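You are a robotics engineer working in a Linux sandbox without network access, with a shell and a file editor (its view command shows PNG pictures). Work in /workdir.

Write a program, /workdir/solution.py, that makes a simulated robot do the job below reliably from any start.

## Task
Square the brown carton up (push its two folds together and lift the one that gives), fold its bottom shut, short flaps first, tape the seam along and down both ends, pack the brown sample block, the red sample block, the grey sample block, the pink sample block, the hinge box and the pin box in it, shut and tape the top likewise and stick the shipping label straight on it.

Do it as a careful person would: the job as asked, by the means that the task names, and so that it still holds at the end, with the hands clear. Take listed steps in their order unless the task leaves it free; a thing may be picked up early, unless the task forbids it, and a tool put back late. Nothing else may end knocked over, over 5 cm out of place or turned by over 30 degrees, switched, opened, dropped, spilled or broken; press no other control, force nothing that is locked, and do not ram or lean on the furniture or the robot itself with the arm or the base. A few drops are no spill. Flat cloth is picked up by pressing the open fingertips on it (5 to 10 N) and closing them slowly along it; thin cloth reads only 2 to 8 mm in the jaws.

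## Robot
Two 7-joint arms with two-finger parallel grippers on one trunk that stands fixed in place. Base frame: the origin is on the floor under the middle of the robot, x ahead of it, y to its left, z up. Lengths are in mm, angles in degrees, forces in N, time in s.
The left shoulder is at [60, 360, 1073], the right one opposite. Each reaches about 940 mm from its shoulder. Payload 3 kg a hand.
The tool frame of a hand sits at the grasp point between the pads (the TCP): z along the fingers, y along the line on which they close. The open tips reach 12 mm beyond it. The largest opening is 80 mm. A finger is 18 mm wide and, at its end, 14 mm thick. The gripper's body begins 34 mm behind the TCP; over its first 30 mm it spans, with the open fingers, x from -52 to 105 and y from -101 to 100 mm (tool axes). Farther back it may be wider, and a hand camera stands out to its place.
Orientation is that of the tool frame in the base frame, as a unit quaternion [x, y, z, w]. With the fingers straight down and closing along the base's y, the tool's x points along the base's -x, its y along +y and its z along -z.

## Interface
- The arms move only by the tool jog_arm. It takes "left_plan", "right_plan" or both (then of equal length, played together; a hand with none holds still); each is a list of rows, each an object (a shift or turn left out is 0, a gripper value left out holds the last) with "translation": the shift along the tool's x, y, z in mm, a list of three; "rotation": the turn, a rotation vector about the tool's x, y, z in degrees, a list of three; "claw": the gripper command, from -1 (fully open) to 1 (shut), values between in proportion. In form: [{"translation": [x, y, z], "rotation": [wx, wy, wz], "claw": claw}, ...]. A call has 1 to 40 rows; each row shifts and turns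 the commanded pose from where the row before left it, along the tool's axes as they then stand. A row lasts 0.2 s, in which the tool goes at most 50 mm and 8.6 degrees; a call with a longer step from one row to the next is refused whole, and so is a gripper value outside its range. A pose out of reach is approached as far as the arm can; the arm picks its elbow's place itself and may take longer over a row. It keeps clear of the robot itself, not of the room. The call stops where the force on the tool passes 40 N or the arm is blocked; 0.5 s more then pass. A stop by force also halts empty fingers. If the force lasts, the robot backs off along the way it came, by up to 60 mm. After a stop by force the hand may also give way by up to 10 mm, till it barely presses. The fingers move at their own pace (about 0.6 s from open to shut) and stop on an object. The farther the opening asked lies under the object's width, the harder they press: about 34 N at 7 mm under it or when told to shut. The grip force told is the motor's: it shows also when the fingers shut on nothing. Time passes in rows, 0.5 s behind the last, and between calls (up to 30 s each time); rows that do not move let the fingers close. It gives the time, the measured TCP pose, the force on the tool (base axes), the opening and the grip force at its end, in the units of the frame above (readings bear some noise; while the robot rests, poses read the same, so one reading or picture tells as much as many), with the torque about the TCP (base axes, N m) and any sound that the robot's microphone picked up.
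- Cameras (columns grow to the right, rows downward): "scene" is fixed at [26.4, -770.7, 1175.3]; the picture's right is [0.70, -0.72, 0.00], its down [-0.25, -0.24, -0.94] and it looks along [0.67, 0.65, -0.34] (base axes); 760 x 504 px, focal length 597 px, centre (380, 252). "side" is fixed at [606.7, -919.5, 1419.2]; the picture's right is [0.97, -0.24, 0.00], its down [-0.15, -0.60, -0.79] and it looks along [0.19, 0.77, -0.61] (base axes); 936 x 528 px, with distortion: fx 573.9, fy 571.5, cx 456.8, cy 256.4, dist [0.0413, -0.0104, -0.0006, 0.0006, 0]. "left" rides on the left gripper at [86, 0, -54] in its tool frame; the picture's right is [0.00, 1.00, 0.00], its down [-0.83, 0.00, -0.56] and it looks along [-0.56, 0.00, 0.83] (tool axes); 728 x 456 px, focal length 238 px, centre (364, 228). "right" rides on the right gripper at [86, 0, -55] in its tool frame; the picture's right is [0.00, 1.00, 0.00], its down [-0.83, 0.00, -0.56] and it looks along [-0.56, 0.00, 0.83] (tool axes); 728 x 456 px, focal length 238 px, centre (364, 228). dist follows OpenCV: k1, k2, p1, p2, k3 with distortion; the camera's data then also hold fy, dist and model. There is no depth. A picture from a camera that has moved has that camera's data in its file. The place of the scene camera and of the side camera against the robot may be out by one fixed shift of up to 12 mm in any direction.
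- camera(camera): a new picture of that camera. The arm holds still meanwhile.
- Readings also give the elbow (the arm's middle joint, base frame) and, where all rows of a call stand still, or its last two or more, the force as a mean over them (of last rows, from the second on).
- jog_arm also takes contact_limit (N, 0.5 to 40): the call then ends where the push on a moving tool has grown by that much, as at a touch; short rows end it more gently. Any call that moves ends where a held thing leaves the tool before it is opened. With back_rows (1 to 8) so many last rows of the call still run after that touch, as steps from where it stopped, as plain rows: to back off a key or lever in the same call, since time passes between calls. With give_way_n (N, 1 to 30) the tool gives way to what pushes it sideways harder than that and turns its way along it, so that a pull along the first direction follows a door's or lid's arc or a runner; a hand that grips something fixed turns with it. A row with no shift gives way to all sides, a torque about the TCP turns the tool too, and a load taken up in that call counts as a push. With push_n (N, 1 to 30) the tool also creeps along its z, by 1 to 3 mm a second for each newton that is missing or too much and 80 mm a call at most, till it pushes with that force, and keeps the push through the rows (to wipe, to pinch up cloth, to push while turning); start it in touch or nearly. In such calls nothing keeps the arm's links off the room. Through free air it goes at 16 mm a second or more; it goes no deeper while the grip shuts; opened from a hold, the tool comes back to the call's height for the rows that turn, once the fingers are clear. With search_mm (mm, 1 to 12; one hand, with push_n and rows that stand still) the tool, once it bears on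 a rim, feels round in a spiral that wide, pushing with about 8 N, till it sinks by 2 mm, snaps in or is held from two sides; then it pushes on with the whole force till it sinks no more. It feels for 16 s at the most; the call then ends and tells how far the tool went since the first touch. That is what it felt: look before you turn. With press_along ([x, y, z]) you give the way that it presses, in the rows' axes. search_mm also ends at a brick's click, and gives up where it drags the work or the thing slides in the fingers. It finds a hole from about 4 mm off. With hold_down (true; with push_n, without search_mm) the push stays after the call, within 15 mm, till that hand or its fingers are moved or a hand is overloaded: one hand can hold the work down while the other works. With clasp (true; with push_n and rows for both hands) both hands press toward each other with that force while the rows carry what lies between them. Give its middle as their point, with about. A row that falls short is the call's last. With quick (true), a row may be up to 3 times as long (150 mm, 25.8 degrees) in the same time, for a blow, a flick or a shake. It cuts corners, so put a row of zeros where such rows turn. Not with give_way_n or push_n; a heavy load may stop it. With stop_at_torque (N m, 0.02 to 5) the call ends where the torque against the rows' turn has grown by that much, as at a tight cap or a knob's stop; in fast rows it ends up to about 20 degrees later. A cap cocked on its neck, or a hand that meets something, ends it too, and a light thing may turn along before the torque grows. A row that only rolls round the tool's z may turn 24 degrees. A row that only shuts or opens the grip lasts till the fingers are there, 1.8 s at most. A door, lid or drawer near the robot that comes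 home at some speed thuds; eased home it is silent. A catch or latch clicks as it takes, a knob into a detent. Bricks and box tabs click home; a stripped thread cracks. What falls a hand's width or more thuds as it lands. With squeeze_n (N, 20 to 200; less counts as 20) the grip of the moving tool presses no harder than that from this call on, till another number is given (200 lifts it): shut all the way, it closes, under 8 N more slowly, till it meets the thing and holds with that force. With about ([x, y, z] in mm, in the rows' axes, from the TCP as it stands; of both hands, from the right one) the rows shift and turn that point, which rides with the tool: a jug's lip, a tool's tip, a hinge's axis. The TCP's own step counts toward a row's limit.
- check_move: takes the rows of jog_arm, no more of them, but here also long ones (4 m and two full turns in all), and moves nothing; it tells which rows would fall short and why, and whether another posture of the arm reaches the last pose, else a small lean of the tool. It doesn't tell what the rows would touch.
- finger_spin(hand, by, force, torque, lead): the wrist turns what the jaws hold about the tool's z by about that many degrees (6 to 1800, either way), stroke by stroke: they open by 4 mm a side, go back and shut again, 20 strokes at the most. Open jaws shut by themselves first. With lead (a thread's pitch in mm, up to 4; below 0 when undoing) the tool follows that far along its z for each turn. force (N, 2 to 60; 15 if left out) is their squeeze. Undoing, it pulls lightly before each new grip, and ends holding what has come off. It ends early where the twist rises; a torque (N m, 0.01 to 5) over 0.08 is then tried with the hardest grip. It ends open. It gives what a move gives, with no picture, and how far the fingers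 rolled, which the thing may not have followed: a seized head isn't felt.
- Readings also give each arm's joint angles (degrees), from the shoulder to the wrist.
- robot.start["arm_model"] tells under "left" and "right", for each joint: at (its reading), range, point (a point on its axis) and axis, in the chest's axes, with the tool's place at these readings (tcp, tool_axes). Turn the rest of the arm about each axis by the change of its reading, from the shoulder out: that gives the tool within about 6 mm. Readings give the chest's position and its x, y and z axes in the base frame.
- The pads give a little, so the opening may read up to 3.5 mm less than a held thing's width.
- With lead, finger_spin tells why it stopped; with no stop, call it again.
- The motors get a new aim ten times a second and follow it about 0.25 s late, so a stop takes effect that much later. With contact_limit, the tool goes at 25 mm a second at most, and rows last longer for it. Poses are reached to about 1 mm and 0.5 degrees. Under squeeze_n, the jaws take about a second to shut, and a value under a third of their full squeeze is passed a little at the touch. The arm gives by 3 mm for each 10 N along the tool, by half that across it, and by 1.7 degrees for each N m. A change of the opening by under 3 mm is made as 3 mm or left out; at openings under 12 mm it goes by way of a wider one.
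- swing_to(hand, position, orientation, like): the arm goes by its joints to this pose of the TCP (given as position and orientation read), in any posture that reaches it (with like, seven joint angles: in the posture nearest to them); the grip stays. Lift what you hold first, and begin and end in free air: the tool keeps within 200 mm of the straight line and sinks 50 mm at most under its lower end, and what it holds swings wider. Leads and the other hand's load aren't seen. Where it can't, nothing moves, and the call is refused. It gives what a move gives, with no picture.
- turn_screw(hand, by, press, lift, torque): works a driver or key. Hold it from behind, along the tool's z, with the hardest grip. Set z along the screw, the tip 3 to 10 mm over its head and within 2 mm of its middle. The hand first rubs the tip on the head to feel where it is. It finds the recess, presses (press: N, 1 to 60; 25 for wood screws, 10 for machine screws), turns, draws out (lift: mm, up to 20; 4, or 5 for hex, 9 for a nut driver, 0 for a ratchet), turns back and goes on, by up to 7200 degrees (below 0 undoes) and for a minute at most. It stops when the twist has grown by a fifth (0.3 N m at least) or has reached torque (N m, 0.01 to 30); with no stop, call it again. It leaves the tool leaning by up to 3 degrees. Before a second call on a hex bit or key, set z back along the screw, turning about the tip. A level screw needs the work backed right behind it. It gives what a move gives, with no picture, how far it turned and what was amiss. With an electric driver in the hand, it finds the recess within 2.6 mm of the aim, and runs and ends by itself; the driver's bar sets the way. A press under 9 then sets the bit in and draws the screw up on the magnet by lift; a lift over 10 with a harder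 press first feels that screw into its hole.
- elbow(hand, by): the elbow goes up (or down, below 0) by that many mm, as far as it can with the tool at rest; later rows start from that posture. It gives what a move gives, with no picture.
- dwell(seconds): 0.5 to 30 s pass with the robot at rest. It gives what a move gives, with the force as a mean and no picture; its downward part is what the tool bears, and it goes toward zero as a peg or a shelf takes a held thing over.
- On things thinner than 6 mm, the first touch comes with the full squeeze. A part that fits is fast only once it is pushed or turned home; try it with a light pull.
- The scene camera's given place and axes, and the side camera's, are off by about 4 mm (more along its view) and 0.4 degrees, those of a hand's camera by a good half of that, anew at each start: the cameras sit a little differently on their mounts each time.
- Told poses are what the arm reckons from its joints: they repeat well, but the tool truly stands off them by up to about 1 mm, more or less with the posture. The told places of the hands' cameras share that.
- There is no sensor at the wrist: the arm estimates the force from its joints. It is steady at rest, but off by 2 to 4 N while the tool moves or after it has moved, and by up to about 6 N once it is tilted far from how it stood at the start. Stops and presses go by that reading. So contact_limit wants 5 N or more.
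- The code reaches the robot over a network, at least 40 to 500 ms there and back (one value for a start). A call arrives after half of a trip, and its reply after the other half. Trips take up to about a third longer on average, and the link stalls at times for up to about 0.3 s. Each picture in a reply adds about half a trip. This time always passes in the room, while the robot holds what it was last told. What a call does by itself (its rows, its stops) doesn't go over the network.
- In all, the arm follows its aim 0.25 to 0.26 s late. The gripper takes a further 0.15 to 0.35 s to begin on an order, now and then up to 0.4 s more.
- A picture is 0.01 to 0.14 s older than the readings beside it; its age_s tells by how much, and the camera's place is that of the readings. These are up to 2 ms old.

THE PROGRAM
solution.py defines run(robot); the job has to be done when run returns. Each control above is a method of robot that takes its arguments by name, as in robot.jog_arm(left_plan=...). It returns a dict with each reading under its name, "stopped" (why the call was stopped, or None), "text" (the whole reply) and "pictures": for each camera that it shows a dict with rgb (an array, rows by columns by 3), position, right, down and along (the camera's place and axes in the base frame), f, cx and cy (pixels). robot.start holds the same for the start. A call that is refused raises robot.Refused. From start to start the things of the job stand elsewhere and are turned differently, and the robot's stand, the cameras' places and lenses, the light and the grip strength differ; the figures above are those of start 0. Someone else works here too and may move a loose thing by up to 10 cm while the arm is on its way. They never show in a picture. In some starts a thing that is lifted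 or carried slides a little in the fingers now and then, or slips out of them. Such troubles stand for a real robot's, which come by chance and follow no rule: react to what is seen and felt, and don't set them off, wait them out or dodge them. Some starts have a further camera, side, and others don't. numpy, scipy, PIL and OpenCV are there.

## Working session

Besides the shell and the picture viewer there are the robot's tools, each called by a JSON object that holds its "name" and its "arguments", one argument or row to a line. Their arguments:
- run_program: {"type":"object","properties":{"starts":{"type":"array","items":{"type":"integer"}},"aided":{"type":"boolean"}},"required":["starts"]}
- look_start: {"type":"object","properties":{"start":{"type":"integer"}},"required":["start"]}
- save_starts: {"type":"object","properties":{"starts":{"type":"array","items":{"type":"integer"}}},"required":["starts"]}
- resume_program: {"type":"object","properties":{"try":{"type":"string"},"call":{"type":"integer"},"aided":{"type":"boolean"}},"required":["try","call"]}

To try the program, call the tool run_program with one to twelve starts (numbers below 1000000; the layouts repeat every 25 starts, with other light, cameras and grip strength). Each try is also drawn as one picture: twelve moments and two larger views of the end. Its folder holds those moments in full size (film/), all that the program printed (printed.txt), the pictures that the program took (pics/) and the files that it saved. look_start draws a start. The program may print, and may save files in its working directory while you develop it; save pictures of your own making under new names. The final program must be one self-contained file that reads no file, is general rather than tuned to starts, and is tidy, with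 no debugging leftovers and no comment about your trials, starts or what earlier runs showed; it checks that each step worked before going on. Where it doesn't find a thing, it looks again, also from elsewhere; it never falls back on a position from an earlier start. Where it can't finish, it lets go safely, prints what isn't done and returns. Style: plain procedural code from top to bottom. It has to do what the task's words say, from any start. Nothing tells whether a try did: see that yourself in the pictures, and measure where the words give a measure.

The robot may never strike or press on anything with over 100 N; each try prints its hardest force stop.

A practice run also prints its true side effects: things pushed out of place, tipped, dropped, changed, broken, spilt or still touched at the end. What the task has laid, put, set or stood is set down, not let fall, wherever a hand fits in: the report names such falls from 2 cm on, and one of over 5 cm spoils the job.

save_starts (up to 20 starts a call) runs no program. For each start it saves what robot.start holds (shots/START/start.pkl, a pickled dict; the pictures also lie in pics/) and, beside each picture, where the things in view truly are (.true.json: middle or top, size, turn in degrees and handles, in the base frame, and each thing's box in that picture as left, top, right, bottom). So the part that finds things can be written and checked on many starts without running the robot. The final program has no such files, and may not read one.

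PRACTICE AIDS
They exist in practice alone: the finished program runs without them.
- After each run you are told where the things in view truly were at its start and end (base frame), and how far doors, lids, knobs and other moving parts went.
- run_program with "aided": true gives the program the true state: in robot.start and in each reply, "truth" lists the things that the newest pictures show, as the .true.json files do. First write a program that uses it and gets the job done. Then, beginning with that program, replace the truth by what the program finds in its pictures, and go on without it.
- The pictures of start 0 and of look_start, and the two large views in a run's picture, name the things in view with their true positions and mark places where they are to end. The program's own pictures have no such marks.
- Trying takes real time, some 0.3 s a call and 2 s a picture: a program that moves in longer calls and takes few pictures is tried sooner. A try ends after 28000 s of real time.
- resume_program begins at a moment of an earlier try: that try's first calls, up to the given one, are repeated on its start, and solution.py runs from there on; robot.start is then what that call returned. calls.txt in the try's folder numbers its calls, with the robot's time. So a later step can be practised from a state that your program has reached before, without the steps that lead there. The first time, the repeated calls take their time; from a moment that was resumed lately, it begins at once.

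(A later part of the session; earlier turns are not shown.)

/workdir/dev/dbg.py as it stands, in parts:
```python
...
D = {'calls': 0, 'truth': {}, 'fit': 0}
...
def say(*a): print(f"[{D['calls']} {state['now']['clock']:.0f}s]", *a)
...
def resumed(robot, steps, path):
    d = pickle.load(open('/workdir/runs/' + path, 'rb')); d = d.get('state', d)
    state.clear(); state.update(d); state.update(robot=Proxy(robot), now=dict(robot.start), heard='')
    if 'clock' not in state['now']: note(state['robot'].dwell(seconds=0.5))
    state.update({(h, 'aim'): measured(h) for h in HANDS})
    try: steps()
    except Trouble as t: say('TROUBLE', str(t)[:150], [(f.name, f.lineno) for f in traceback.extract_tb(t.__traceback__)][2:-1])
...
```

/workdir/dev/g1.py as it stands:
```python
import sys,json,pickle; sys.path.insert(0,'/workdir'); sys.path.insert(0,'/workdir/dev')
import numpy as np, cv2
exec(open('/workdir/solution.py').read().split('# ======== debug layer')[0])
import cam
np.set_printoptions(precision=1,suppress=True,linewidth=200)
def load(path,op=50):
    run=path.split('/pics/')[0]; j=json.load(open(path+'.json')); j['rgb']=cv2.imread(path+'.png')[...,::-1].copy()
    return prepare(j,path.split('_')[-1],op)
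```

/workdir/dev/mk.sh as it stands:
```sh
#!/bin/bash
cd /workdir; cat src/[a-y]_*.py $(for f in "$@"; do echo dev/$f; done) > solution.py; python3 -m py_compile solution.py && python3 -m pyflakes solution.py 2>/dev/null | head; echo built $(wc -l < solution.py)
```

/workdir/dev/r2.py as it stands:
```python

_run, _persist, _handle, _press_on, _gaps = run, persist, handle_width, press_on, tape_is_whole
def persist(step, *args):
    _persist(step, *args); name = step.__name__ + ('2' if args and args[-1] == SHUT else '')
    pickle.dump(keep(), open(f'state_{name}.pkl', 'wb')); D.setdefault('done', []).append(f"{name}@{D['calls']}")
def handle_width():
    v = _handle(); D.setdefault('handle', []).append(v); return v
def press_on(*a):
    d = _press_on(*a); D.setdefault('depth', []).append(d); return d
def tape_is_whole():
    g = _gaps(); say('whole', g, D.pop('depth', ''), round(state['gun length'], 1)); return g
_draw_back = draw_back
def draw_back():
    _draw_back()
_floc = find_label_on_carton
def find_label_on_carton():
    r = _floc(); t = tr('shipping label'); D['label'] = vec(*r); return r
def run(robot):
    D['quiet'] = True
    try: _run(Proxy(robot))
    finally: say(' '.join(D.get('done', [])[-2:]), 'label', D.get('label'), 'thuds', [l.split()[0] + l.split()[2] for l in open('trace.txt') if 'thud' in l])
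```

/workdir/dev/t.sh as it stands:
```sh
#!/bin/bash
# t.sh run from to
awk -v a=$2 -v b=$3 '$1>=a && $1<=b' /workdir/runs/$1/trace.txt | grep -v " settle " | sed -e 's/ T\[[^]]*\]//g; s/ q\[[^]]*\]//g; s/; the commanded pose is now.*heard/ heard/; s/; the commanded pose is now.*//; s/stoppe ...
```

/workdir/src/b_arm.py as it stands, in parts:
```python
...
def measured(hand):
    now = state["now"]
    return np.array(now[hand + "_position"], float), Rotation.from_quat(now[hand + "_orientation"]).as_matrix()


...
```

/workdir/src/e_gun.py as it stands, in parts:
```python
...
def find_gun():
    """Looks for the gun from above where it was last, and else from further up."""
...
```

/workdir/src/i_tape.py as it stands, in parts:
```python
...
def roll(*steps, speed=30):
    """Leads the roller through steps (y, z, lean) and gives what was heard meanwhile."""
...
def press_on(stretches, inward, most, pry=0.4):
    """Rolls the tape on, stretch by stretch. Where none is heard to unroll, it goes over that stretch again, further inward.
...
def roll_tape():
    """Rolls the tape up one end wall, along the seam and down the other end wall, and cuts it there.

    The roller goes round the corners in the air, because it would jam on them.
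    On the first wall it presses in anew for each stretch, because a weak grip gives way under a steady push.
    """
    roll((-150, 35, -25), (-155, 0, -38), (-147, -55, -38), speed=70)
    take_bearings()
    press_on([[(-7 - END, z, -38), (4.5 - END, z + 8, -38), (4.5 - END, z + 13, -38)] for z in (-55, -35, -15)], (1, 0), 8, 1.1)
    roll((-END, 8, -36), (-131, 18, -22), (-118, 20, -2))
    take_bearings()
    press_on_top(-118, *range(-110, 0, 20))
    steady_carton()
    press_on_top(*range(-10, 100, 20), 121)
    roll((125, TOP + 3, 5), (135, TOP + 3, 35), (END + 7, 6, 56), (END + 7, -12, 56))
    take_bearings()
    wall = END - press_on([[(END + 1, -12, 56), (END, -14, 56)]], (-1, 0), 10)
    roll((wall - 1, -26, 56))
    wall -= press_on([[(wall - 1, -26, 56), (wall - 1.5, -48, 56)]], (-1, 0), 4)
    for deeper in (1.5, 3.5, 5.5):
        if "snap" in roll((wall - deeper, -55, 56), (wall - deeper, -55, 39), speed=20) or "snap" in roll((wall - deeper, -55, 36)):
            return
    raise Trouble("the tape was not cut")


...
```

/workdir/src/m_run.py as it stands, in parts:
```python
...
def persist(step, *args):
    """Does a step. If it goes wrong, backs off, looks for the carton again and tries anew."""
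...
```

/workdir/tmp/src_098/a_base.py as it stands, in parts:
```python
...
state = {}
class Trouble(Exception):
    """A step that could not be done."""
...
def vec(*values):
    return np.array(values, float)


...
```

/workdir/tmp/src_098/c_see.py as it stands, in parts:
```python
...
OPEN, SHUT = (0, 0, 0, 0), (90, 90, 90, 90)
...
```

```bash
cd /workdir; cat runs/101_start222/printed.txt; cat dev/c1.py
```

```text
[0 754s] [135.  -49.5  55.4]
[1 756s] (133.0, -55, 56) [132.2 -54.8  56.1] F [1.8 3.6 1.8] o 22.8 []
[2 759s] (133.0, -55, 39) [131.  -52.6  39.8] F [ 1.4  4.3 -0.1] o 22.8 []
[3 760s] (133.0, -55, 36) [133.6 -52.9  36.4] F [0.  5.3 1.5] o 22.8 []
[4 764s] (132.0, -50, 56) [130.3 -48.7  56.5] F [ 0.1 -0.1  1.1] o 23.0 ['snap']
[5 767s] (132.0, -50, 42) [128.6 -47.3  43. ] F [-0.5  0.4 -2.2] o 23.0 []
[6 768s] (132.0, -50, 39) [128.9 -47.9  40. ] F [ 0.5 -0.2 -0.4] o 23.0 []
[7 770s] (132.0, -50, 36) [130.1 -48.1  36.6] F [1.1 1.3 0.2] o 23.0 []
[8 774s] (132.0, -45, 56) [130.4 -43.5  56.6] F [ 0.1 -2.4 -0.7] o 23.0 []
[9 776s] (132.0, -45, 42) [129.8 -43.   42.9] F [-0.5  1.3 -0.9] o 23.0 []
[10 778s] (132.0, -45, 39) [130.4 -42.8  39.8] F [ 1.8 -0.6 -1.8] o 23.0 []
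[11 779s] (132.0, -45, 36) [130.6 -42.4  36.8] F [ 0.5 -0.6 -1.1] o 23.0 []
[12 783s] (132.0, -40, 56) [131.3 -38.9  56.4] F [-0.1 -1.   0.2] o 23.0 []
[13 786s] (132.0, -40, 42) [130.5 -37.2  42.9] F [ 0.5 -0.3 -1.7] o 23.0 []
[14 788s] (132.0, -40, 39) [129.7 -37.6  40.1] F [ 0.2 -0.9 -0.7] o 23.0 []
[15 789s] (132.0, -40, 36) [130.1 -37.5  36.9] F [ 1.1 -0.4 -1.5] o 23.0 []
[16 793s] (132.0, -35, 56) [131.7 -33.1  56.6] F [ 0.2 -2.5  1.1] o 23.0 []
[17 796s] (132.0, -35, 42) [131.  -32.7  42.9] F [ 0.6  0.5 -0.8] o 23.0 []
[18 797s] (132.0, -35, 39) [131.  -33.7  39.6] F [ 1.3 -1.1 -0.8] o 23.0 []
[19 799s] (132.0, -35, 36) [131.5 -32.8  36.6] F [ 0.1 -1.1 -0.3] o 23.0 []
[31 836s] carton [ 692.7 -249.5   52.2   88.9   88.1   89.    90.    90. ] q0.83 err[0.2 1.  1. ] yaw-37.0 bbf90 bw92 fbf90 lbf92 lw88 rbf92 rw88
[34 840s] True
import re,glob,sys,numpy as np
n=np.array([-np.sin(np.radians(48)),np.cos(np.radians(48)),0])
for f in sorted(glob.glob('/workdir/runs/*/trace.txt')):
    if not re.search(sys.argv[1],f): continue
    L=[l for l in open(f)]; rows=[]
    for l in L:
        w=l.split()
        if w[2]=='roll':
            p=np.array(eval(re.search(r'\[[^\]]*\]',l).group(0)),float); F=np.array(eval(re.search(r'F(\[[^\]]*\])',l).group(1))); o=float(re.search(r' o([\d.]+)',l).group(1))
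            rows.append((int(w[0]),p,F,o,''.join(k[0] for k in re.findall('rip|snap',l))))
        elif w[2] in('draw_back',) and rows:
            k=[i for i,r in enumerate(rows) if r[1][0]<500]
            if k:
                r0=rows[k[0]]
                print(f.split('/')[-2][:12].replace('start',''),r0[0],' '.join(f"{(r[2]-r0[2])@n:.0f}{'/%d'%round(10*(r[3]-r0[3])) if r[3]-r0[3]>.15 else ''}{r[4]}" for r in rows[k[0]+1:]))
            rows=[]
```

```bash
cd /workdir && python3 dev/c1.py '098_' | cut -c1-220
```

```text
098_201 210 4 4r 7 3 4r 3s
098_203 172 2r 2 3r 2s
098_203 444 0 2 5r 7 6rsr 5/4rs
098_206 138 1 3r 2 3/2 2/5 3/5s
098_206 226 4 4/2r 5/2 4/5r 1/5s
098_206 527 0 3 3/2r 4/5 2/5rsr 2/5r 7/8 3/10 9/12 7/12 9/15
098_206 604 2 3 4/2r 5/2 4/5rsr 5/5rs
098_208 203 -0 2 6r 3 6r 1s
098_208 473 0 3 5r 6 6rsr 3s
098_210 138 4 6r 6 4r 3s
098_210 463 0 4r 5 6rsr 2/2rrs
098_212 203 -0 1 3r 3 3r 2s
098_212 471 1 2 5r 6 9rsr 6rs
098_217 138 -1r 3 3 3r 3s
098_217 457 1 4r 3 3rsr 3rs
098_219 189 3 5r 3/2 4/2r 1/2 6/2 2/4s
098_219 455 2 3 4r 5 3/2rsr 3/4rs
098_220 139 2 4r 6 4r 3s
098_220 406 -0 2 5r 5 6rsr 5rs
098_221 138 -0 1r 3r 3r 3/3s
098_221 479 3 5r 7 6rsr 4/3rs
098_222 317 3 4/2r 2/2 4/4r 3/4 8/7 4/9 8/9 5/9 10/11
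098_222 402 4 6/2r 3/2 3/2 2/7 3/7 6/7 2/7 8/7 4/9 8/9
098_222 488 4 5/2r 4/4 3/4r 3/4 7/7 7/9 10/9 7/9 9/11
098_223 721 3 3r 3/4 1/4 1/4 3/12 6/12 7/12 6/12 8/16 7/16 10/19
```

```bash
cd /workdir && python3 - <<'E'
p='src/i_tape.py'; s=open(p).read()
old=s[s.index("    wall -= press_on([[(wall - 1, -26, 56), (wall - 1.5, -48, 56)]]"):s.index('    raise Trouble("the tape was not cut")')]
new='''    wall -= press_on([[(wall + 3, -28, 56), (wall - 2, -41, 56), (wall - 2, -46, 56)]], (-1, 0), 8, 1.3)
    for z, deeper in ((-53, 1.5), (-48, 2.5), (-43, 3.5), (-48, 4.5), (-43, 5.5)):
        if "snap" in roll((wall - deeper + 1, z, 56), (wall - deeper, z, 39), speed=20) or "snap" in roll((wall - deeper, z, 36), (wall - deeper, z + 4, 42), speed=20):
            return
'''
s=s.replace(old,new); open(p,'w').write(s)
E
for s in 222 223 206; do grep -n "hold_flaps_shut\|fold_long_flaps" runs/098_start$s/trace.txt | head -3 | cut -c1-80; grep -o "fold_long_flaps@[0-9]*" runs/098_start$s/printed.txt; done; cat src/h_flaps.py; bash dev/mk.sh dbg.py r2.py && bash dev/dry.sh 13
```

```text
127:155 310.9 fold_long_flaps [723, -133, 1081] F[-0.1, -1.9, 0.1] T[0.1, 0.22, 
128:156 313.1 fold_long_flaps [711, -147, 991] F[-0.9, -2.6, -0.5] T[0.27, 0.07,
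129:157 319.1 fold_long_flaps [678, -182, 989] F[0.9, -0.1, -0.3] T[0.11, 0.05, 
fold_long_flaps@161
87:111 222.9 fold_long_flaps [713, -127, 1082] F[-3.5, -0.1, 1.0] T[0.11, -0.32,
88:112 224.8 fold_long_flaps [701, -143, 991] F[-2.5, -0.5, 1.4] T[0.19, -0.17, 
89:113 230.6 fold_long_flaps [672, -179, 989] F[-2.9, 0.8, 2.7] T[0.18, -0.4, 0.
fold_long_flaps@117
61:82 164.0 fold_long_flaps [723, -131, 1082] F[-1.9, -2.6, -2.3] T[0.09, -0.21,
62:83 165.8 fold_long_flaps [710, -145, 991] F[0.3, -4.3, -2.2] T[0.04, -0.18, 0
63:84 171.6 fold_long_flaps [678, -180, 989] F[1.6, -2.0, -0.5] T[0.14, 0.0, 0.1


# ---------------------------------------------------------------- folding the flaps

def set_rim(values, lower):
    """Notes the frame of the rim that is being worked on: origin in its middle, y along the seam, z up."""
    middle, turn = carton_pose(values, False, lower)
    state["rim"] = middle + 52 * Z, turn


def at_rim(position, turn, *width):
    origin, axes = state["rim"]
    return (origin + axes @ position, axes @ turn, *width)


def short_flap_poses(y, z, lean):
    return {hand: at_rim(vec(-33, SIDE[hand] * y, z), rot(X, -SIDE[hand] * lean) @ DOWN, 80) for hand in HANDS}


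def fold_short_flaps(lower):
    """Each hand's inner finger bends a short flap down against the wall, so that it springs back to level."""
    set_rim(state["carton"], lower)
    travel(*short_flap_poses(190, 125, 0).values())
    move_both([short_flap_poses(190, 75, 0)], speed=100)
    move_both([short_flap_poses(*step) for step in ((135, 72, 0), (128, 50, 6), (128, 18, 12), (128, -5, 12), (131, -24, 5),
                                                    (145, -24, 0), (159, -24, 0), (159, -24, 0))], speed=40)
    move_both([short_flap_poses(*step) for step in ((135, -24, 3), (128, -5, 10), (128, 30, 10), (135, 110, 0))], speed=80)
    if min(find_carton(state["carton"], (0, 0, 90, 90), lower)[6:]) < 60:
        raise Trouble("a short flap stands up again")


def long_flap_poses(far, near, gap=0, y=60):
    """The shut fingertips gap mm off the outsides of the long flaps, when these are folded by the angles far and near."""
    poses = {}
    for hand, angle, turn in (("left", far, rot(X, -30) @ rot(Y, 30) @ rot(Z, 180) @ DOWN), ("right", near, rot(Y, -28) @ DOWN)):
        s = SIDE[hand]
        along, normal = vec(-s * sin(angle), 0, cos(angle)), vec(s * cos(angle), 0, sin(angle))
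        nearest = (cuboid((-9, -14, 12), (9, 14, 12)) @ turn.T @ normal).min()
        poses[hand] = at_rim(vec(85 * s, y, 0) + 62 * along + (2 + gap - nearest) * normal, turn, 0)
    return poses


def fold_long_flaps(lower):
    """Creases the long flaps one after the other, so that one hand can press them shut."""
    set_rim(state["carton"], lower)
    start = long_flap_poses(0, 0, 25)
    travel(*(shifted(start[hand], 90 * Z, 0) for hand in HANDS))
    move_both([start, long_flap_poses(0, 0, 6)], speed=100)
    move_both([long_flap_poses(*angles) for angles in ((0, 0), (10, 10), (20, 20), (35, 35), (50, 50), (65, 45), (78, 40), (88, 35),
                                                       (70, 45), (50, 55), (45, 70), (42, 80), (42, 88))], speed=45)
    end = long_flap_poses(35, 35, 30)
    move_both([long_flap_poses(42, 65), long_flap_poses(42, 42), end, {hand: shifted(end[hand], 60 * Z) for hand in HANDS}], speed=80)
    if min(find_carton(state["carton"], (42, 42, 90, 90), lower)[4:6]) < 25:
        raise Trouble("a long flap stands up again")


def hold_pose(angle, gap=0):
    """The left hand, near the seam's far end, with a fingertip gap mm off the far flap; once that is shut, the other is on the near flap."""
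    along, normal = vec(-sin(angle), 0, cos(angle)), vec(cos(angle), 0, sin(angle))
    return at_rim(vec(67, 95, 15) + 67 * along + (2 + gap) * normal, rot(X, -30) @ rot(Z, -90) @ DOWN, 36)


def pin_pose(angle, gap=0):
    return long_flap_poses(0, angle, gap, -70)["right"]


def hold_flaps_shut(lower):
    """Presses both long flaps shut with the left hand, which stays there.

    The right hand shuts the near flap first and pins the carton with it, or the light carton would slide away.
    """
    set_rim(state["carton"], lower)
    far, near = np.minimum(state["carton"][4:6], 90)
    travel(shifted(hold_pose(far, 15), 60 * Z, 36), shifted(pin_pose(near, 15), 60 * Z, 0))
    settle(*HANDS)
    move([hold_pose(far, 15), hold_pose(far, 2)], [pin_pose(near, 15), pin_pose(near, 2)], speed=60)
    move(right=[pin_pose(angle) for angle in np.linspace(near, 90, 6)] + [pin_pose(90, -9)], speed=40)
    move(left=[hold_pose(angle) for angle in np.linspace(far, 90, 6)] + [hold_pose(90, -13)], speed=40)
    move(right=[pin_pose(90, 30), shifted(pin_pose(90, 100), state["rim"][1] @ (-40 * Y))], speed=80)
    if measured("left")[0][2] - state["rim"][0][2] > 17:
        raise Trouble("the long flaps would not shut")
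    travel(right=facing("right", at_rim(vec(-190, -190, 230), DOWN)[0], state["rim"][0]))
    values, quality = see_carton([look(hand) for hand in HANDS], state["carton"], SHUT, lower)
    if quality < 0.5:
        raise Trouble("the shut carton was not found")
    state["carton"] = values
    set_rim(values, lower)
built 1927
   WARN ('push_folds', 1219) left limit [ -3.  97. -79. -59.  80. 121. -14.] at [ 655. -174.  758.]
   WARN ('lift_gun_off', 1499) right limit [ -62.   94.  118. -100.  113.  210.   22.] at [ 710. -295. 1188.]
   WARN ('carry_gun', 792) right jump [-58.  86. 108. -78. 148. 213.  -8.] -> [ -79.   43.   88. -111.   78.  151.   98.] at [ 746. -348. 1194.]
[147 311s] whole False [0, 0, 0, 0, 0] 175.0
   WARN ('approach_item', 1057) left limit [  32.   23.  -56. -112.   23.  120. -162.] at [621. 167. 990.]
   WARN ('approach_item', 1058) left limit [   9.   18.  -30. -115.   12.  130. -162.] at [625. 164. 956.]
   WARN ('bring_item', 1092) left limit [  -5.   29.  -14. -117.   12.  144. -162.] at [625. 164. 838.]
   WARN ('bring_item', 1093) left limit [ -10.   38.   -9. -114.   12.  152. -162.] at [625. 165. 763.]
   WARN ('bring_item', 1094) left limit [ -10.   38.   -9. -114.   12.  152. -162.] at [625. 165. 763.]
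   WARN ('bring_item', 1096) left limit [  -9.   37.   -9. -115.   12.  151. -162.] at [625. 165. 770.]
[390 773s] whole False [0, 0, 0, 0, 0] 175.0
The carton is packed, taped and labelled.
```

```bash
cd /workdir && grep -n "" runs/098_start223/calls.txt | sed -n 114,130p | cut -c1-120; bash dev/t.sh 098_start223 113 130 110; cat dev/g12.py
```

```text
114:114 233.4 s jog_arm
115:115 236.0 s jog_arm
116:116 236.1 s camera
117:117 236.2 s camera
118:118 239.6 s jog_arm
119:119 240.6 s dwell
120:120 242.6 s jog_arm
121:121 245.8 s jog_arm
122:122 249.0 s jog_arm
123:123 251.4 s jog_arm
124:124 253.9 s jog_arm
125:125 254.0 s camera
126:126 254.2 s camera
127:127 260.2 s jog_arm
128:128 260.3 s camera
129:129 261.9 s jog_arm
130:130 263.6 s jog_arm
113 230.6 fold_long_flaps [672, -179, 989] F[-2.9, 0.8, 2.7] o0.0 | [619, -245, 949] F[-4.2, -4.5, 2.3] o0.0  
114 233.4 fold_long_flaps [691, -155, 1069] F[-2.8, 0.1, -1.1] o0.0 | [580, -294, 1065] F[-2.9, -3.1, -0.4] o0
115 236.0 find_carton [624, -27, 1141] F[-0.5, -1.8, 0.0] o0.0 | [621, -497, 1141] F[-2.1, -2.0, -2.2] o0.0  
118 239.6 hold_flaps_shut [625, -180, 1064] F[-2.0, -0.1, 2.3] o36.1 | [688, -365, 1058] F[-3.9, -0.8, -0.5] o
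120 242.6 hold_flaps_shut [619, -188, 996] F[-2.6, -0.3, 1.4] o36.1 | [697, -358, 989] F[-2.7, -3.2, -0.9] o0.
121 245.8 hold_flaps_shut [721, -328, 943] F[-4.5, -4.9, 13.6] o0.0  
122 249.0 hold_flaps_shut [605, -208, 943] F[-3.1, 2.1, 15.2] o35.7  
123 251.4 hold_flaps_shut [752, -352, 1046] F[0.0, -1.8, -2.4] o0.0  
124 253.9 hold_flaps_shut [701, -436, 1129] F[-0.4, -1.2, -2.1] o0.0  
127 260.2 find_gun [659, -759, 919] F[-1.0, -0.9, -0.6] o49.8  
129 261.9 close_on_gun [691, -758, 851] F[-0.7, -1.2, 0.2] o49.8  
130 263.6 close_on_gun [690, -758, 806] F[-0.8, 0.8, -0.8] o49.8  
exec(open('/workdir/dev/g1.py').read())
import glob
run=sys.argv[1]
out=[]
for f in sorted(glob.glob(f'/workdir/runs/{run}/pics/*_right.png')):
    p=load(f[:-4],22); m=colour_mask(p,'red')
    w=(m[5:40,230:500]>0.5).sum(1).mean()
    if w>40: out.append(f"{f.split('/')[-1][:3]}:{w:.0f}@{p['position'][2]:.0f}")
print(' '.join(out))
```

```bash
cd /workdir && cat > dev/x1.py <<'E'

_handle = handle_width
def handle_width():
    v = _handle(); say('handle', round(v, 1), measured('right')[0]); return v
_roll = roll
def roll(*steps, **kw):
    h = _roll(*steps, **kw); n = state['now']
    if abs(steps[-1][0]) > 125 and 'free' in state: say(vec(*steps[-1]), 'F', (vec(*n['right_ft_force']) - state['free'][0]) @ state['rim'][1], 'o', n['right_opening'], h.split())
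    return h
_gaps = tape_is_whole
def tape_is_whole():
    g = _gaps(); say('whole', g, round(state['gun length'], 1)); return g
def run(robot):
    def steps():
        D['quiet'] = True
        persist(tape_seam, OPEN)
        persist(park_gun)
        persist(put_gun_back)
        say(find_gun(), state["gun's place"])
    resumed(robot, steps, 'RUN/state_fold_long_flaps.pkl')
E
sed -i 's/RUN/098_start223/' dev/x1.py; bash dev/mk.sh dbg.py x1.py
```

```text
built 1926
```

{"name": "resume_program", "arguments": {
  "try": "098_start223",
  "call": 117,
  "aided": true
}}

```text
start 223: the program ran to its end; ended at 1010 s after 341 calls; force stops 0; side effects: none; picture: runs/102_start223/film.png
truly, at the start (base frame, mm): brown carton middle [765.0, -216.0, 742.0], turned -90.0 degrees; sample block middle [649.0, 92.0, 751.0], turned -85.0 degrees; brown carton inside top [720.0, -216.0, 828.0], turned -90.0 degrees; sample block middle [725.0, 97.0, 751.0], turned -74.0 degrees; sample block middle [736.0, 212.0, 751.0], turned 95.0 degrees; sample block middle [723.0, -18.0, 751.0], turned 82.0 degrees; hinge box middle [631.0, 192.0, 756.0], turned 66.0 degrees; pin box middle [851.0, 167.0, 756.0], turned 33.0 degrees; shipping label middle [806.0, 10.0, 815.0], turned -90.0 degrees; brown carton front bottom flap middle [671.0, -216.0, 742.0], turned to 0.0 degrees (shut 90.0, open 0.0); brown carton left bottom flap middle [675.0, -181.0, 749.0], turned to 0.0 degrees (shut 90.0, open 0.0); brown carton back bottom flap middle [670.0, -386.0, 752.0], turned to 0.0 degrees (shut 90.0, open 0.0); brown carton right bottom flap middle [674.0, -421.0, 745.0], turned to -0.0 degrees (shut 90.0, open 0.0); brown carton left wall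 middle [765.0, -181.0, 749.0], turned to 2.0 degrees (shut 90.0, open 0.0); brown carton back wall middle [764.0, -386.0, 752.0], turned to 178.0 degrees (shut 90.0, open 0.0); brown carton right wall middle [764.0, -421.0, 745.0], turned to 2.0 degrees (shut 90.0, open 0.0)
truly, at the end (base frame, mm): brown carton middle [646.0, -330.0, 876.0], turned -40.0 degrees; sample block middle [649.0, 92.0, 751.0], turned -85.0 degrees; brown carton inside top [701.0, -264.0, 921.0], turned -40.0 degrees; sample block middle [725.0, 97.0, 751.0], turned -74.0 degrees; sample block middle [736.0, 212.0, 751.0], turned 95.0 degrees; sample block middle [656.0, 300.0, 751.0], turned 180.0 degrees; hinge box middle [631.0, 192.0, 756.0], turned 66.0 degrees; pin box middle [851.0, 167.0, 756.0], turned 33.0 degrees; shipping label middle [806.0, 10.0, 815.0], turned -90.0 degrees; brown carton right bottom flap middle [765.0, -316.0, 922.0], turned to 91.0 degrees (shut 90.0, open 0.0); brown carton right wall middle [797.0, -344.0, 876.0], turned to 87.8 degrees (shut 90.0, open 0.0); brown carton front bottom flap middle [673.0, -297.0, 927.0], turned to 90.2 degrees (shut 90.0, open 0.0); brown carton back bottom flap middle [734.0, -235.0, 927.0], turned to 90.3 degrees (shut 90.0, open 0.0); brown carton left bottom flap middle [643.0, -217.0, 923.0], turned to 90.2 degrees (shut 90.0, open 0.0); brown carton right top flap middle [797.0, -344.0, 787.0], turned to 0.2 degrees (shut 90.0, open 0.0); brown carton left wall middle [611.0, -188.0, 876.0], turned to 87.8 degrees (shut 90.0, open 0.0)
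truly, parts that move: brown carton front bottom flap turns from 90 (shut) to 0 (open) degrees: 0 at the start, 0 to 90.3 on the way, 90.2 at the end; brown carton left bottom flap turns from 90 (shut) to 0 (open) degrees: 0 at the start, -0.5 to 171.8 on the way, 90.2 at the end; brown carton back bottom flap turns from 90 (shut) to 0 (open) degrees: 0 at the start, -3 to 90.3 on the way, 90.3 at the end; brown carton right bottom flap turns from 90 (shut) to 0 (open) degrees: -0 at the start, -0 to 172 on the way, 91 at the end; brown carton left wall turns from 90 (shut) to 0 (open) degrees: 2 at the start, 2 to 93.4 on the way, 87.8 at the end; brown carton back wall turns from 90 (shut) to 0 (open) degrees: 178 at the start, 86.6 to 178 on the way, 92.2 at the end; brown carton right wall turns from 90 (shut) to 0 (open) degrees: 2 at the start, 2 to 93.4 on the way, 87.8 at the end; brown carton right top flap turns from 90 (shut) to 0 (open) degrees: -0 at the start, -0 to 0.2 on the way, 0.2 at the end
8 554s] [126.5 -46.   56. ] F [-1.1  4.9  1. ] o 23.2 []
[149 557s] [127. -53.  39.] F [1.8 6.  3.2] o 23.6 []
[150 560s] [127. -49.  42.] F [ 0.6  0.8 -0.2] o 23.9 []
[151 565s] [126. -48.  39.] F [0.1 1.8 1.3] o 23.6 []
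[152 567s] [126. -44.  42.] F [1.5 0.2 0.6] o 23.6 []
[166 607s] whole False 174.1
tape_seam: the tape has a gap
[187 642s] handle 131.9 [ 701.7 -761.6  772.9]
[190 654s] handle 118.9 [ 719.9 -579.4  974.7]
[192 660s] handle 119.0 [ 758.3 -388.4 1145.7]
[196 670s] [-147.  -55.  -38.] F [-0.2  2.2  1.1] o 22.0 []
[198 673s] [-132.  -42.  -38.] F [-0.5 -4.9 -1. ] o 22.8 ['rip']
[199 674s] [-132.  -22.  -38.] F [ 0.  -4.9 -2.9] o 23.2 ['rip']
[200 676s] [-132.   -2.  -38.] F [ 0.3 -5.8 -0.6] o 23.2 ['rip']
[219 720s] [143.5 -12.   56. ] F [ 1.   0.1 -1.1] o 22.0 []
[221 722s] [136.5 -14.   56. ] F [0.2 3.4 2.4] o 22.0 ['rip']
[222 723s] [135.5 -26.   56. ] F [1.7 3.1 2.4] o 22.0 []
[223 725s] [134.5 -46.   56. ] F [-0.5  2.2  0.9] o 22.4 []
[224 727s] [132.5 -46.   56. ] F [1.  3.  2.2] o 22.4 []
[225 729s] [130.5 -46.   56. ] F [1.3 0.5 2.2] o 22.8 []
[226 732s] [128.5 -46.   56. ] F [-0.5  1.8  2.9] o 23.2 []
[227 734s] [126.5 -46.   56. ] F [0.  2.3 3.3] o 23.6 []
[228 738s] [127. -53.  39.] F [0.4 5.8 6. ] o 23.9 []
[229 740s] [127. -49.  42.] F [-0.7 -1.2  0.7] o 23.9 []
[230 745s] [126. -48.  39.] F [0.1 1.4 3.9] o 23.9 []
[231 747s] [126. -44.  42.] F [1.5 0.1 0.3] o 23.9 []
[246 793s] whole False 178.8
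tape_seam: the tape has a gap
[267 830s] handle 136.8 [ 698.4 -761.   771.3]
[280 859s] handle 138.1 [ 673.9 -571.6  771.2]
[282 867s] handle 125.4 [ 720.5 -579.2  976. ]
[284 873s] handle 125.5 [ 765.2 -385.  1146.1]
[288 884s] [-147.  -55.  -38.] F [ 0.5 -1.4  0.2] o 22.0 []
[290 886s] [-132.  -42.  -38.] F [-0.5 -4.4  0.7] o 23.2 ['rip']
[291 888s] [-132.  -22.  -38.] F [-0.7 -3.3 -2.5] o 23.2 ['rip']
[292 890s] [-132.   -2.  -38.] F [-2.5 -1.9 -1.5] o 23.2 ['rip']
[311 933s] [143.5 -12.   56. ] F [0.3 0.1 0.6] o 22.0 []
[313 935s] [136.5 -14.   56. ] F [0.4 3.9 0.8] o 22.0 []
[314 936s] [134.5 -14.   56. ] F [0.5 4.  1.3] o 22.4 []
[315 937s] [132.5 -14.   56. ] F [0.1 4.  1.6] o 22.4 ['rip']
[316 938s] [131.5 -26.   56. ] F [ 0.2  3.5 -0.1] o 22.4 []
[317 940s] [130.5 -46.   56. ] F [-0.3  2.7 -0.8] o 22.8 []
[318 942s] [128.5 -46.   56. ] F [-0.   1.3 -1.8] o 23.2 []
[319 944s] [126.5 -46.   56. ] F [0.2 1.3 0.5] o 23.2 []
[339 1007s] whole False 175.7
tape_seam: the tape has a gap
[341 1010s] TROUBLE it went wrong four times []
```

```bash
cd /workdir; cat runs/102_start223/printed.txt | cut -c1-150 | head -60; ls runs/102_start223 | head -40
```

```text
[16 267s] handle 141.2 [ 691.6 -757.6  770.6]
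[19 278s] handle 128.2 [ 720.7 -579.   974.7]
[21 284s] handle 128.7 [ 765.4 -373.7 1146. ]
[27 297s] [-132.  -42.  -38.] F [-0.1 -1.  -1.8] o 22.4 ['rip']
[28 299s] [-132.  -22.  -38.] F [-0.1 -1.6 -0.3] o 22.8 ['rip']
[29 301s] [-132.   -2.  -38.] F [-0.2 -2.3  0.1] o 22.8 ['rip']
[48 344s] [143.5 -12.   56. ] F [ 1.9  1.1 -0.7] o 22.0 []
[50 346s] [136.5 -14.   56. ] F [0.9 1.  1.2] o 22.0 []
[51 347s] [134.5 -14.   56. ] F [1.  3.1 2.4] o 22.0 []
[52 348s] [132.5 -14.   56. ] F [0.9 4.2 3.1] o 22.4 ['rip']
[53 349s] [131.5 -26.   56. ] F [-0.5  2.   3.1] o 22.4 []
[54 351s] [130.5 -46.   56. ] F [-0.4  2.6  2.9] o 22.4 []
[55 353s] [128.5 -46.   56. ] F [-0.8  1.9  3. ] o 22.8 []
[56 355s] [126.5 -46.   56. ] F [-1.4  2.3  3.7] o 23.2 []
[76 410s] whole False 176.3
tape_seam: the tape has a gap
[109 467s] handle 124.5 [ 672.6 -568.2  772.1]
[111 474s] handle 132.8 [ 720.9 -580.1  975.9]
[113 480s] handle 133.0 [ 748.1 -394.6 1146.5]
[117 490s] [-147.  -55.  -38.] F [-0.  -0.3  2.2] o 22.0 []
[119 492s] [-132.  -42.  -38.] F [-0.5 -4.9 -0.5] o 22.8 ['rip']
[120 494s] [-132.  -22.  -38.] F [-1.4 -2.3 -0.4] o 22.8 ['rip']
[121 496s] [-132.   -2.  -38.] F [ 0.5 -4.6  0.3] o 23.2 ['rip']
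[140 540s] [143.5 -12.   56. ] F [ 2.2 -0.9  0.9] o 22.0 []
[142 542s] [136.5 -14.   56. ] F [ 0.9  2.7 -0.7] o 22.0 ['rip']
[143 543s] [135.5 -26.   56. ] F [-0.4  1.2  1.7] o 22.0 []
[144 545s] [134.5 -46.   56. ] F [0.5 4.7 1.5] o 22.0 []
[145 547s] [132.5 -46.   56. ] F [-0.1  5.5  0.1] o 22.4 []
[146 549s] [130.5 -46.   56. ] F [-0.2  4.7  1. ] o 22.8 []
[147 551s] [128.5 -46.   56. ] F [ 1.4  4.4 -0.2] o 23.2 []
[148 554s] [126.5 -46.   56. ] F [-1.1  4.9  1. ] o 23.2 []
[149 557s] [127. -53.  39.] F [1.8 6.  3.2] o 23.6 []
[150 560s] [127. -49.  42.] F [ 0.6  0.8 -0.2] o 23.9 []
[151 565s] [126. -48.  39.] F [0.1 1.8 1.3] o 23.6 []
[152 567s] [126. -44.  42.] F [1.5 0.2 0.6] o 23.6 []
[166 607s] whole False 174.1
tape_seam: the tape has a gap
[187 642s] handle 131.9 [ 701.7 -761.6  772.9]
[190 654s] handle 118.9 [ 719.9 -579.4  974.7]
[192 660s] handle 119.0 [ 758.3 -388.4 1145.7]
[196 670s] [-147.  -55.  -38.] F [-0.2  2.2  1.1] o 22.0 []
[198 673s] [-132.  -42.  -38.] F [-0.5 -4.9 -1. ] o 22.8 ['rip']
[199 674s] [-132.  -22.  -38.] F [ 0.  -4.9 -2.9] o 23.2 ['rip']
[200 676s] [-132.   -2.  -38.] F [ 0.3 -5.8 -0.6] o 23.2 ['rip']
[219 720s] [143.5 -12.   56. ] F [ 1.   0.1 -1.1] o 22.0 []
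[221 722s] [136.5 -14.   56. ] F [0.2 3.4 2.4] o 22.0 ['rip']
[222 723s] [135.5 -26.   56. ] F [1.7 3.1 2.4] o 22.0 []
[223 725s] [134.5 -46.   56. ] F [-0.5  2.2  0.9] o 22.4 []
[224 727s] [132.5 -46.   56. ] F [1.  3.  2.2] o 22.4 []
[225 729s] [130.5 -46.   56. ] F [1.3 0.5 2.2] o 22.8 []
[226 732s] [128.5 -46.   56. ] F [-0.5  1.8  2.9] o 23.2 []
[227 734s] [126.5 -46.   56. ] F [0.  2.3 3.3] o 23.6 []
[228 738s] [127. -53.  39.] F [0.4 5.8 6. ] o 23.9 []
[229 740s] [127. -49.  42.] F [-0.7 -1.2  0.7] o 23.9 []
[230 745s] [126. -48.  39.] F [0.1 1.4 3.9] o 23.9 []
[231 747s] [126. -44.  42.] F [1.5 0.1 0.3] o 23.9 []
[246 793s] whole False 178.8
tape_seam: the tape has a gap
[267 830s] handle 136.8 [ 698.4 -761.   771.3]
[280 859s] handle 138.1 [ 673.9 -571.6  771.2]
calls.txt
carton009.pkl
carton073.pkl
carton081.pkl
carton091.pkl
carton100.pkl
carton163.pkl
carton171.pkl
carton180.pkl
carton243.pkl
carton251.pkl
carton260.pkl
carton336.pkl
film
film.png
pics
printed.txt
solution.py
trace.txt
```

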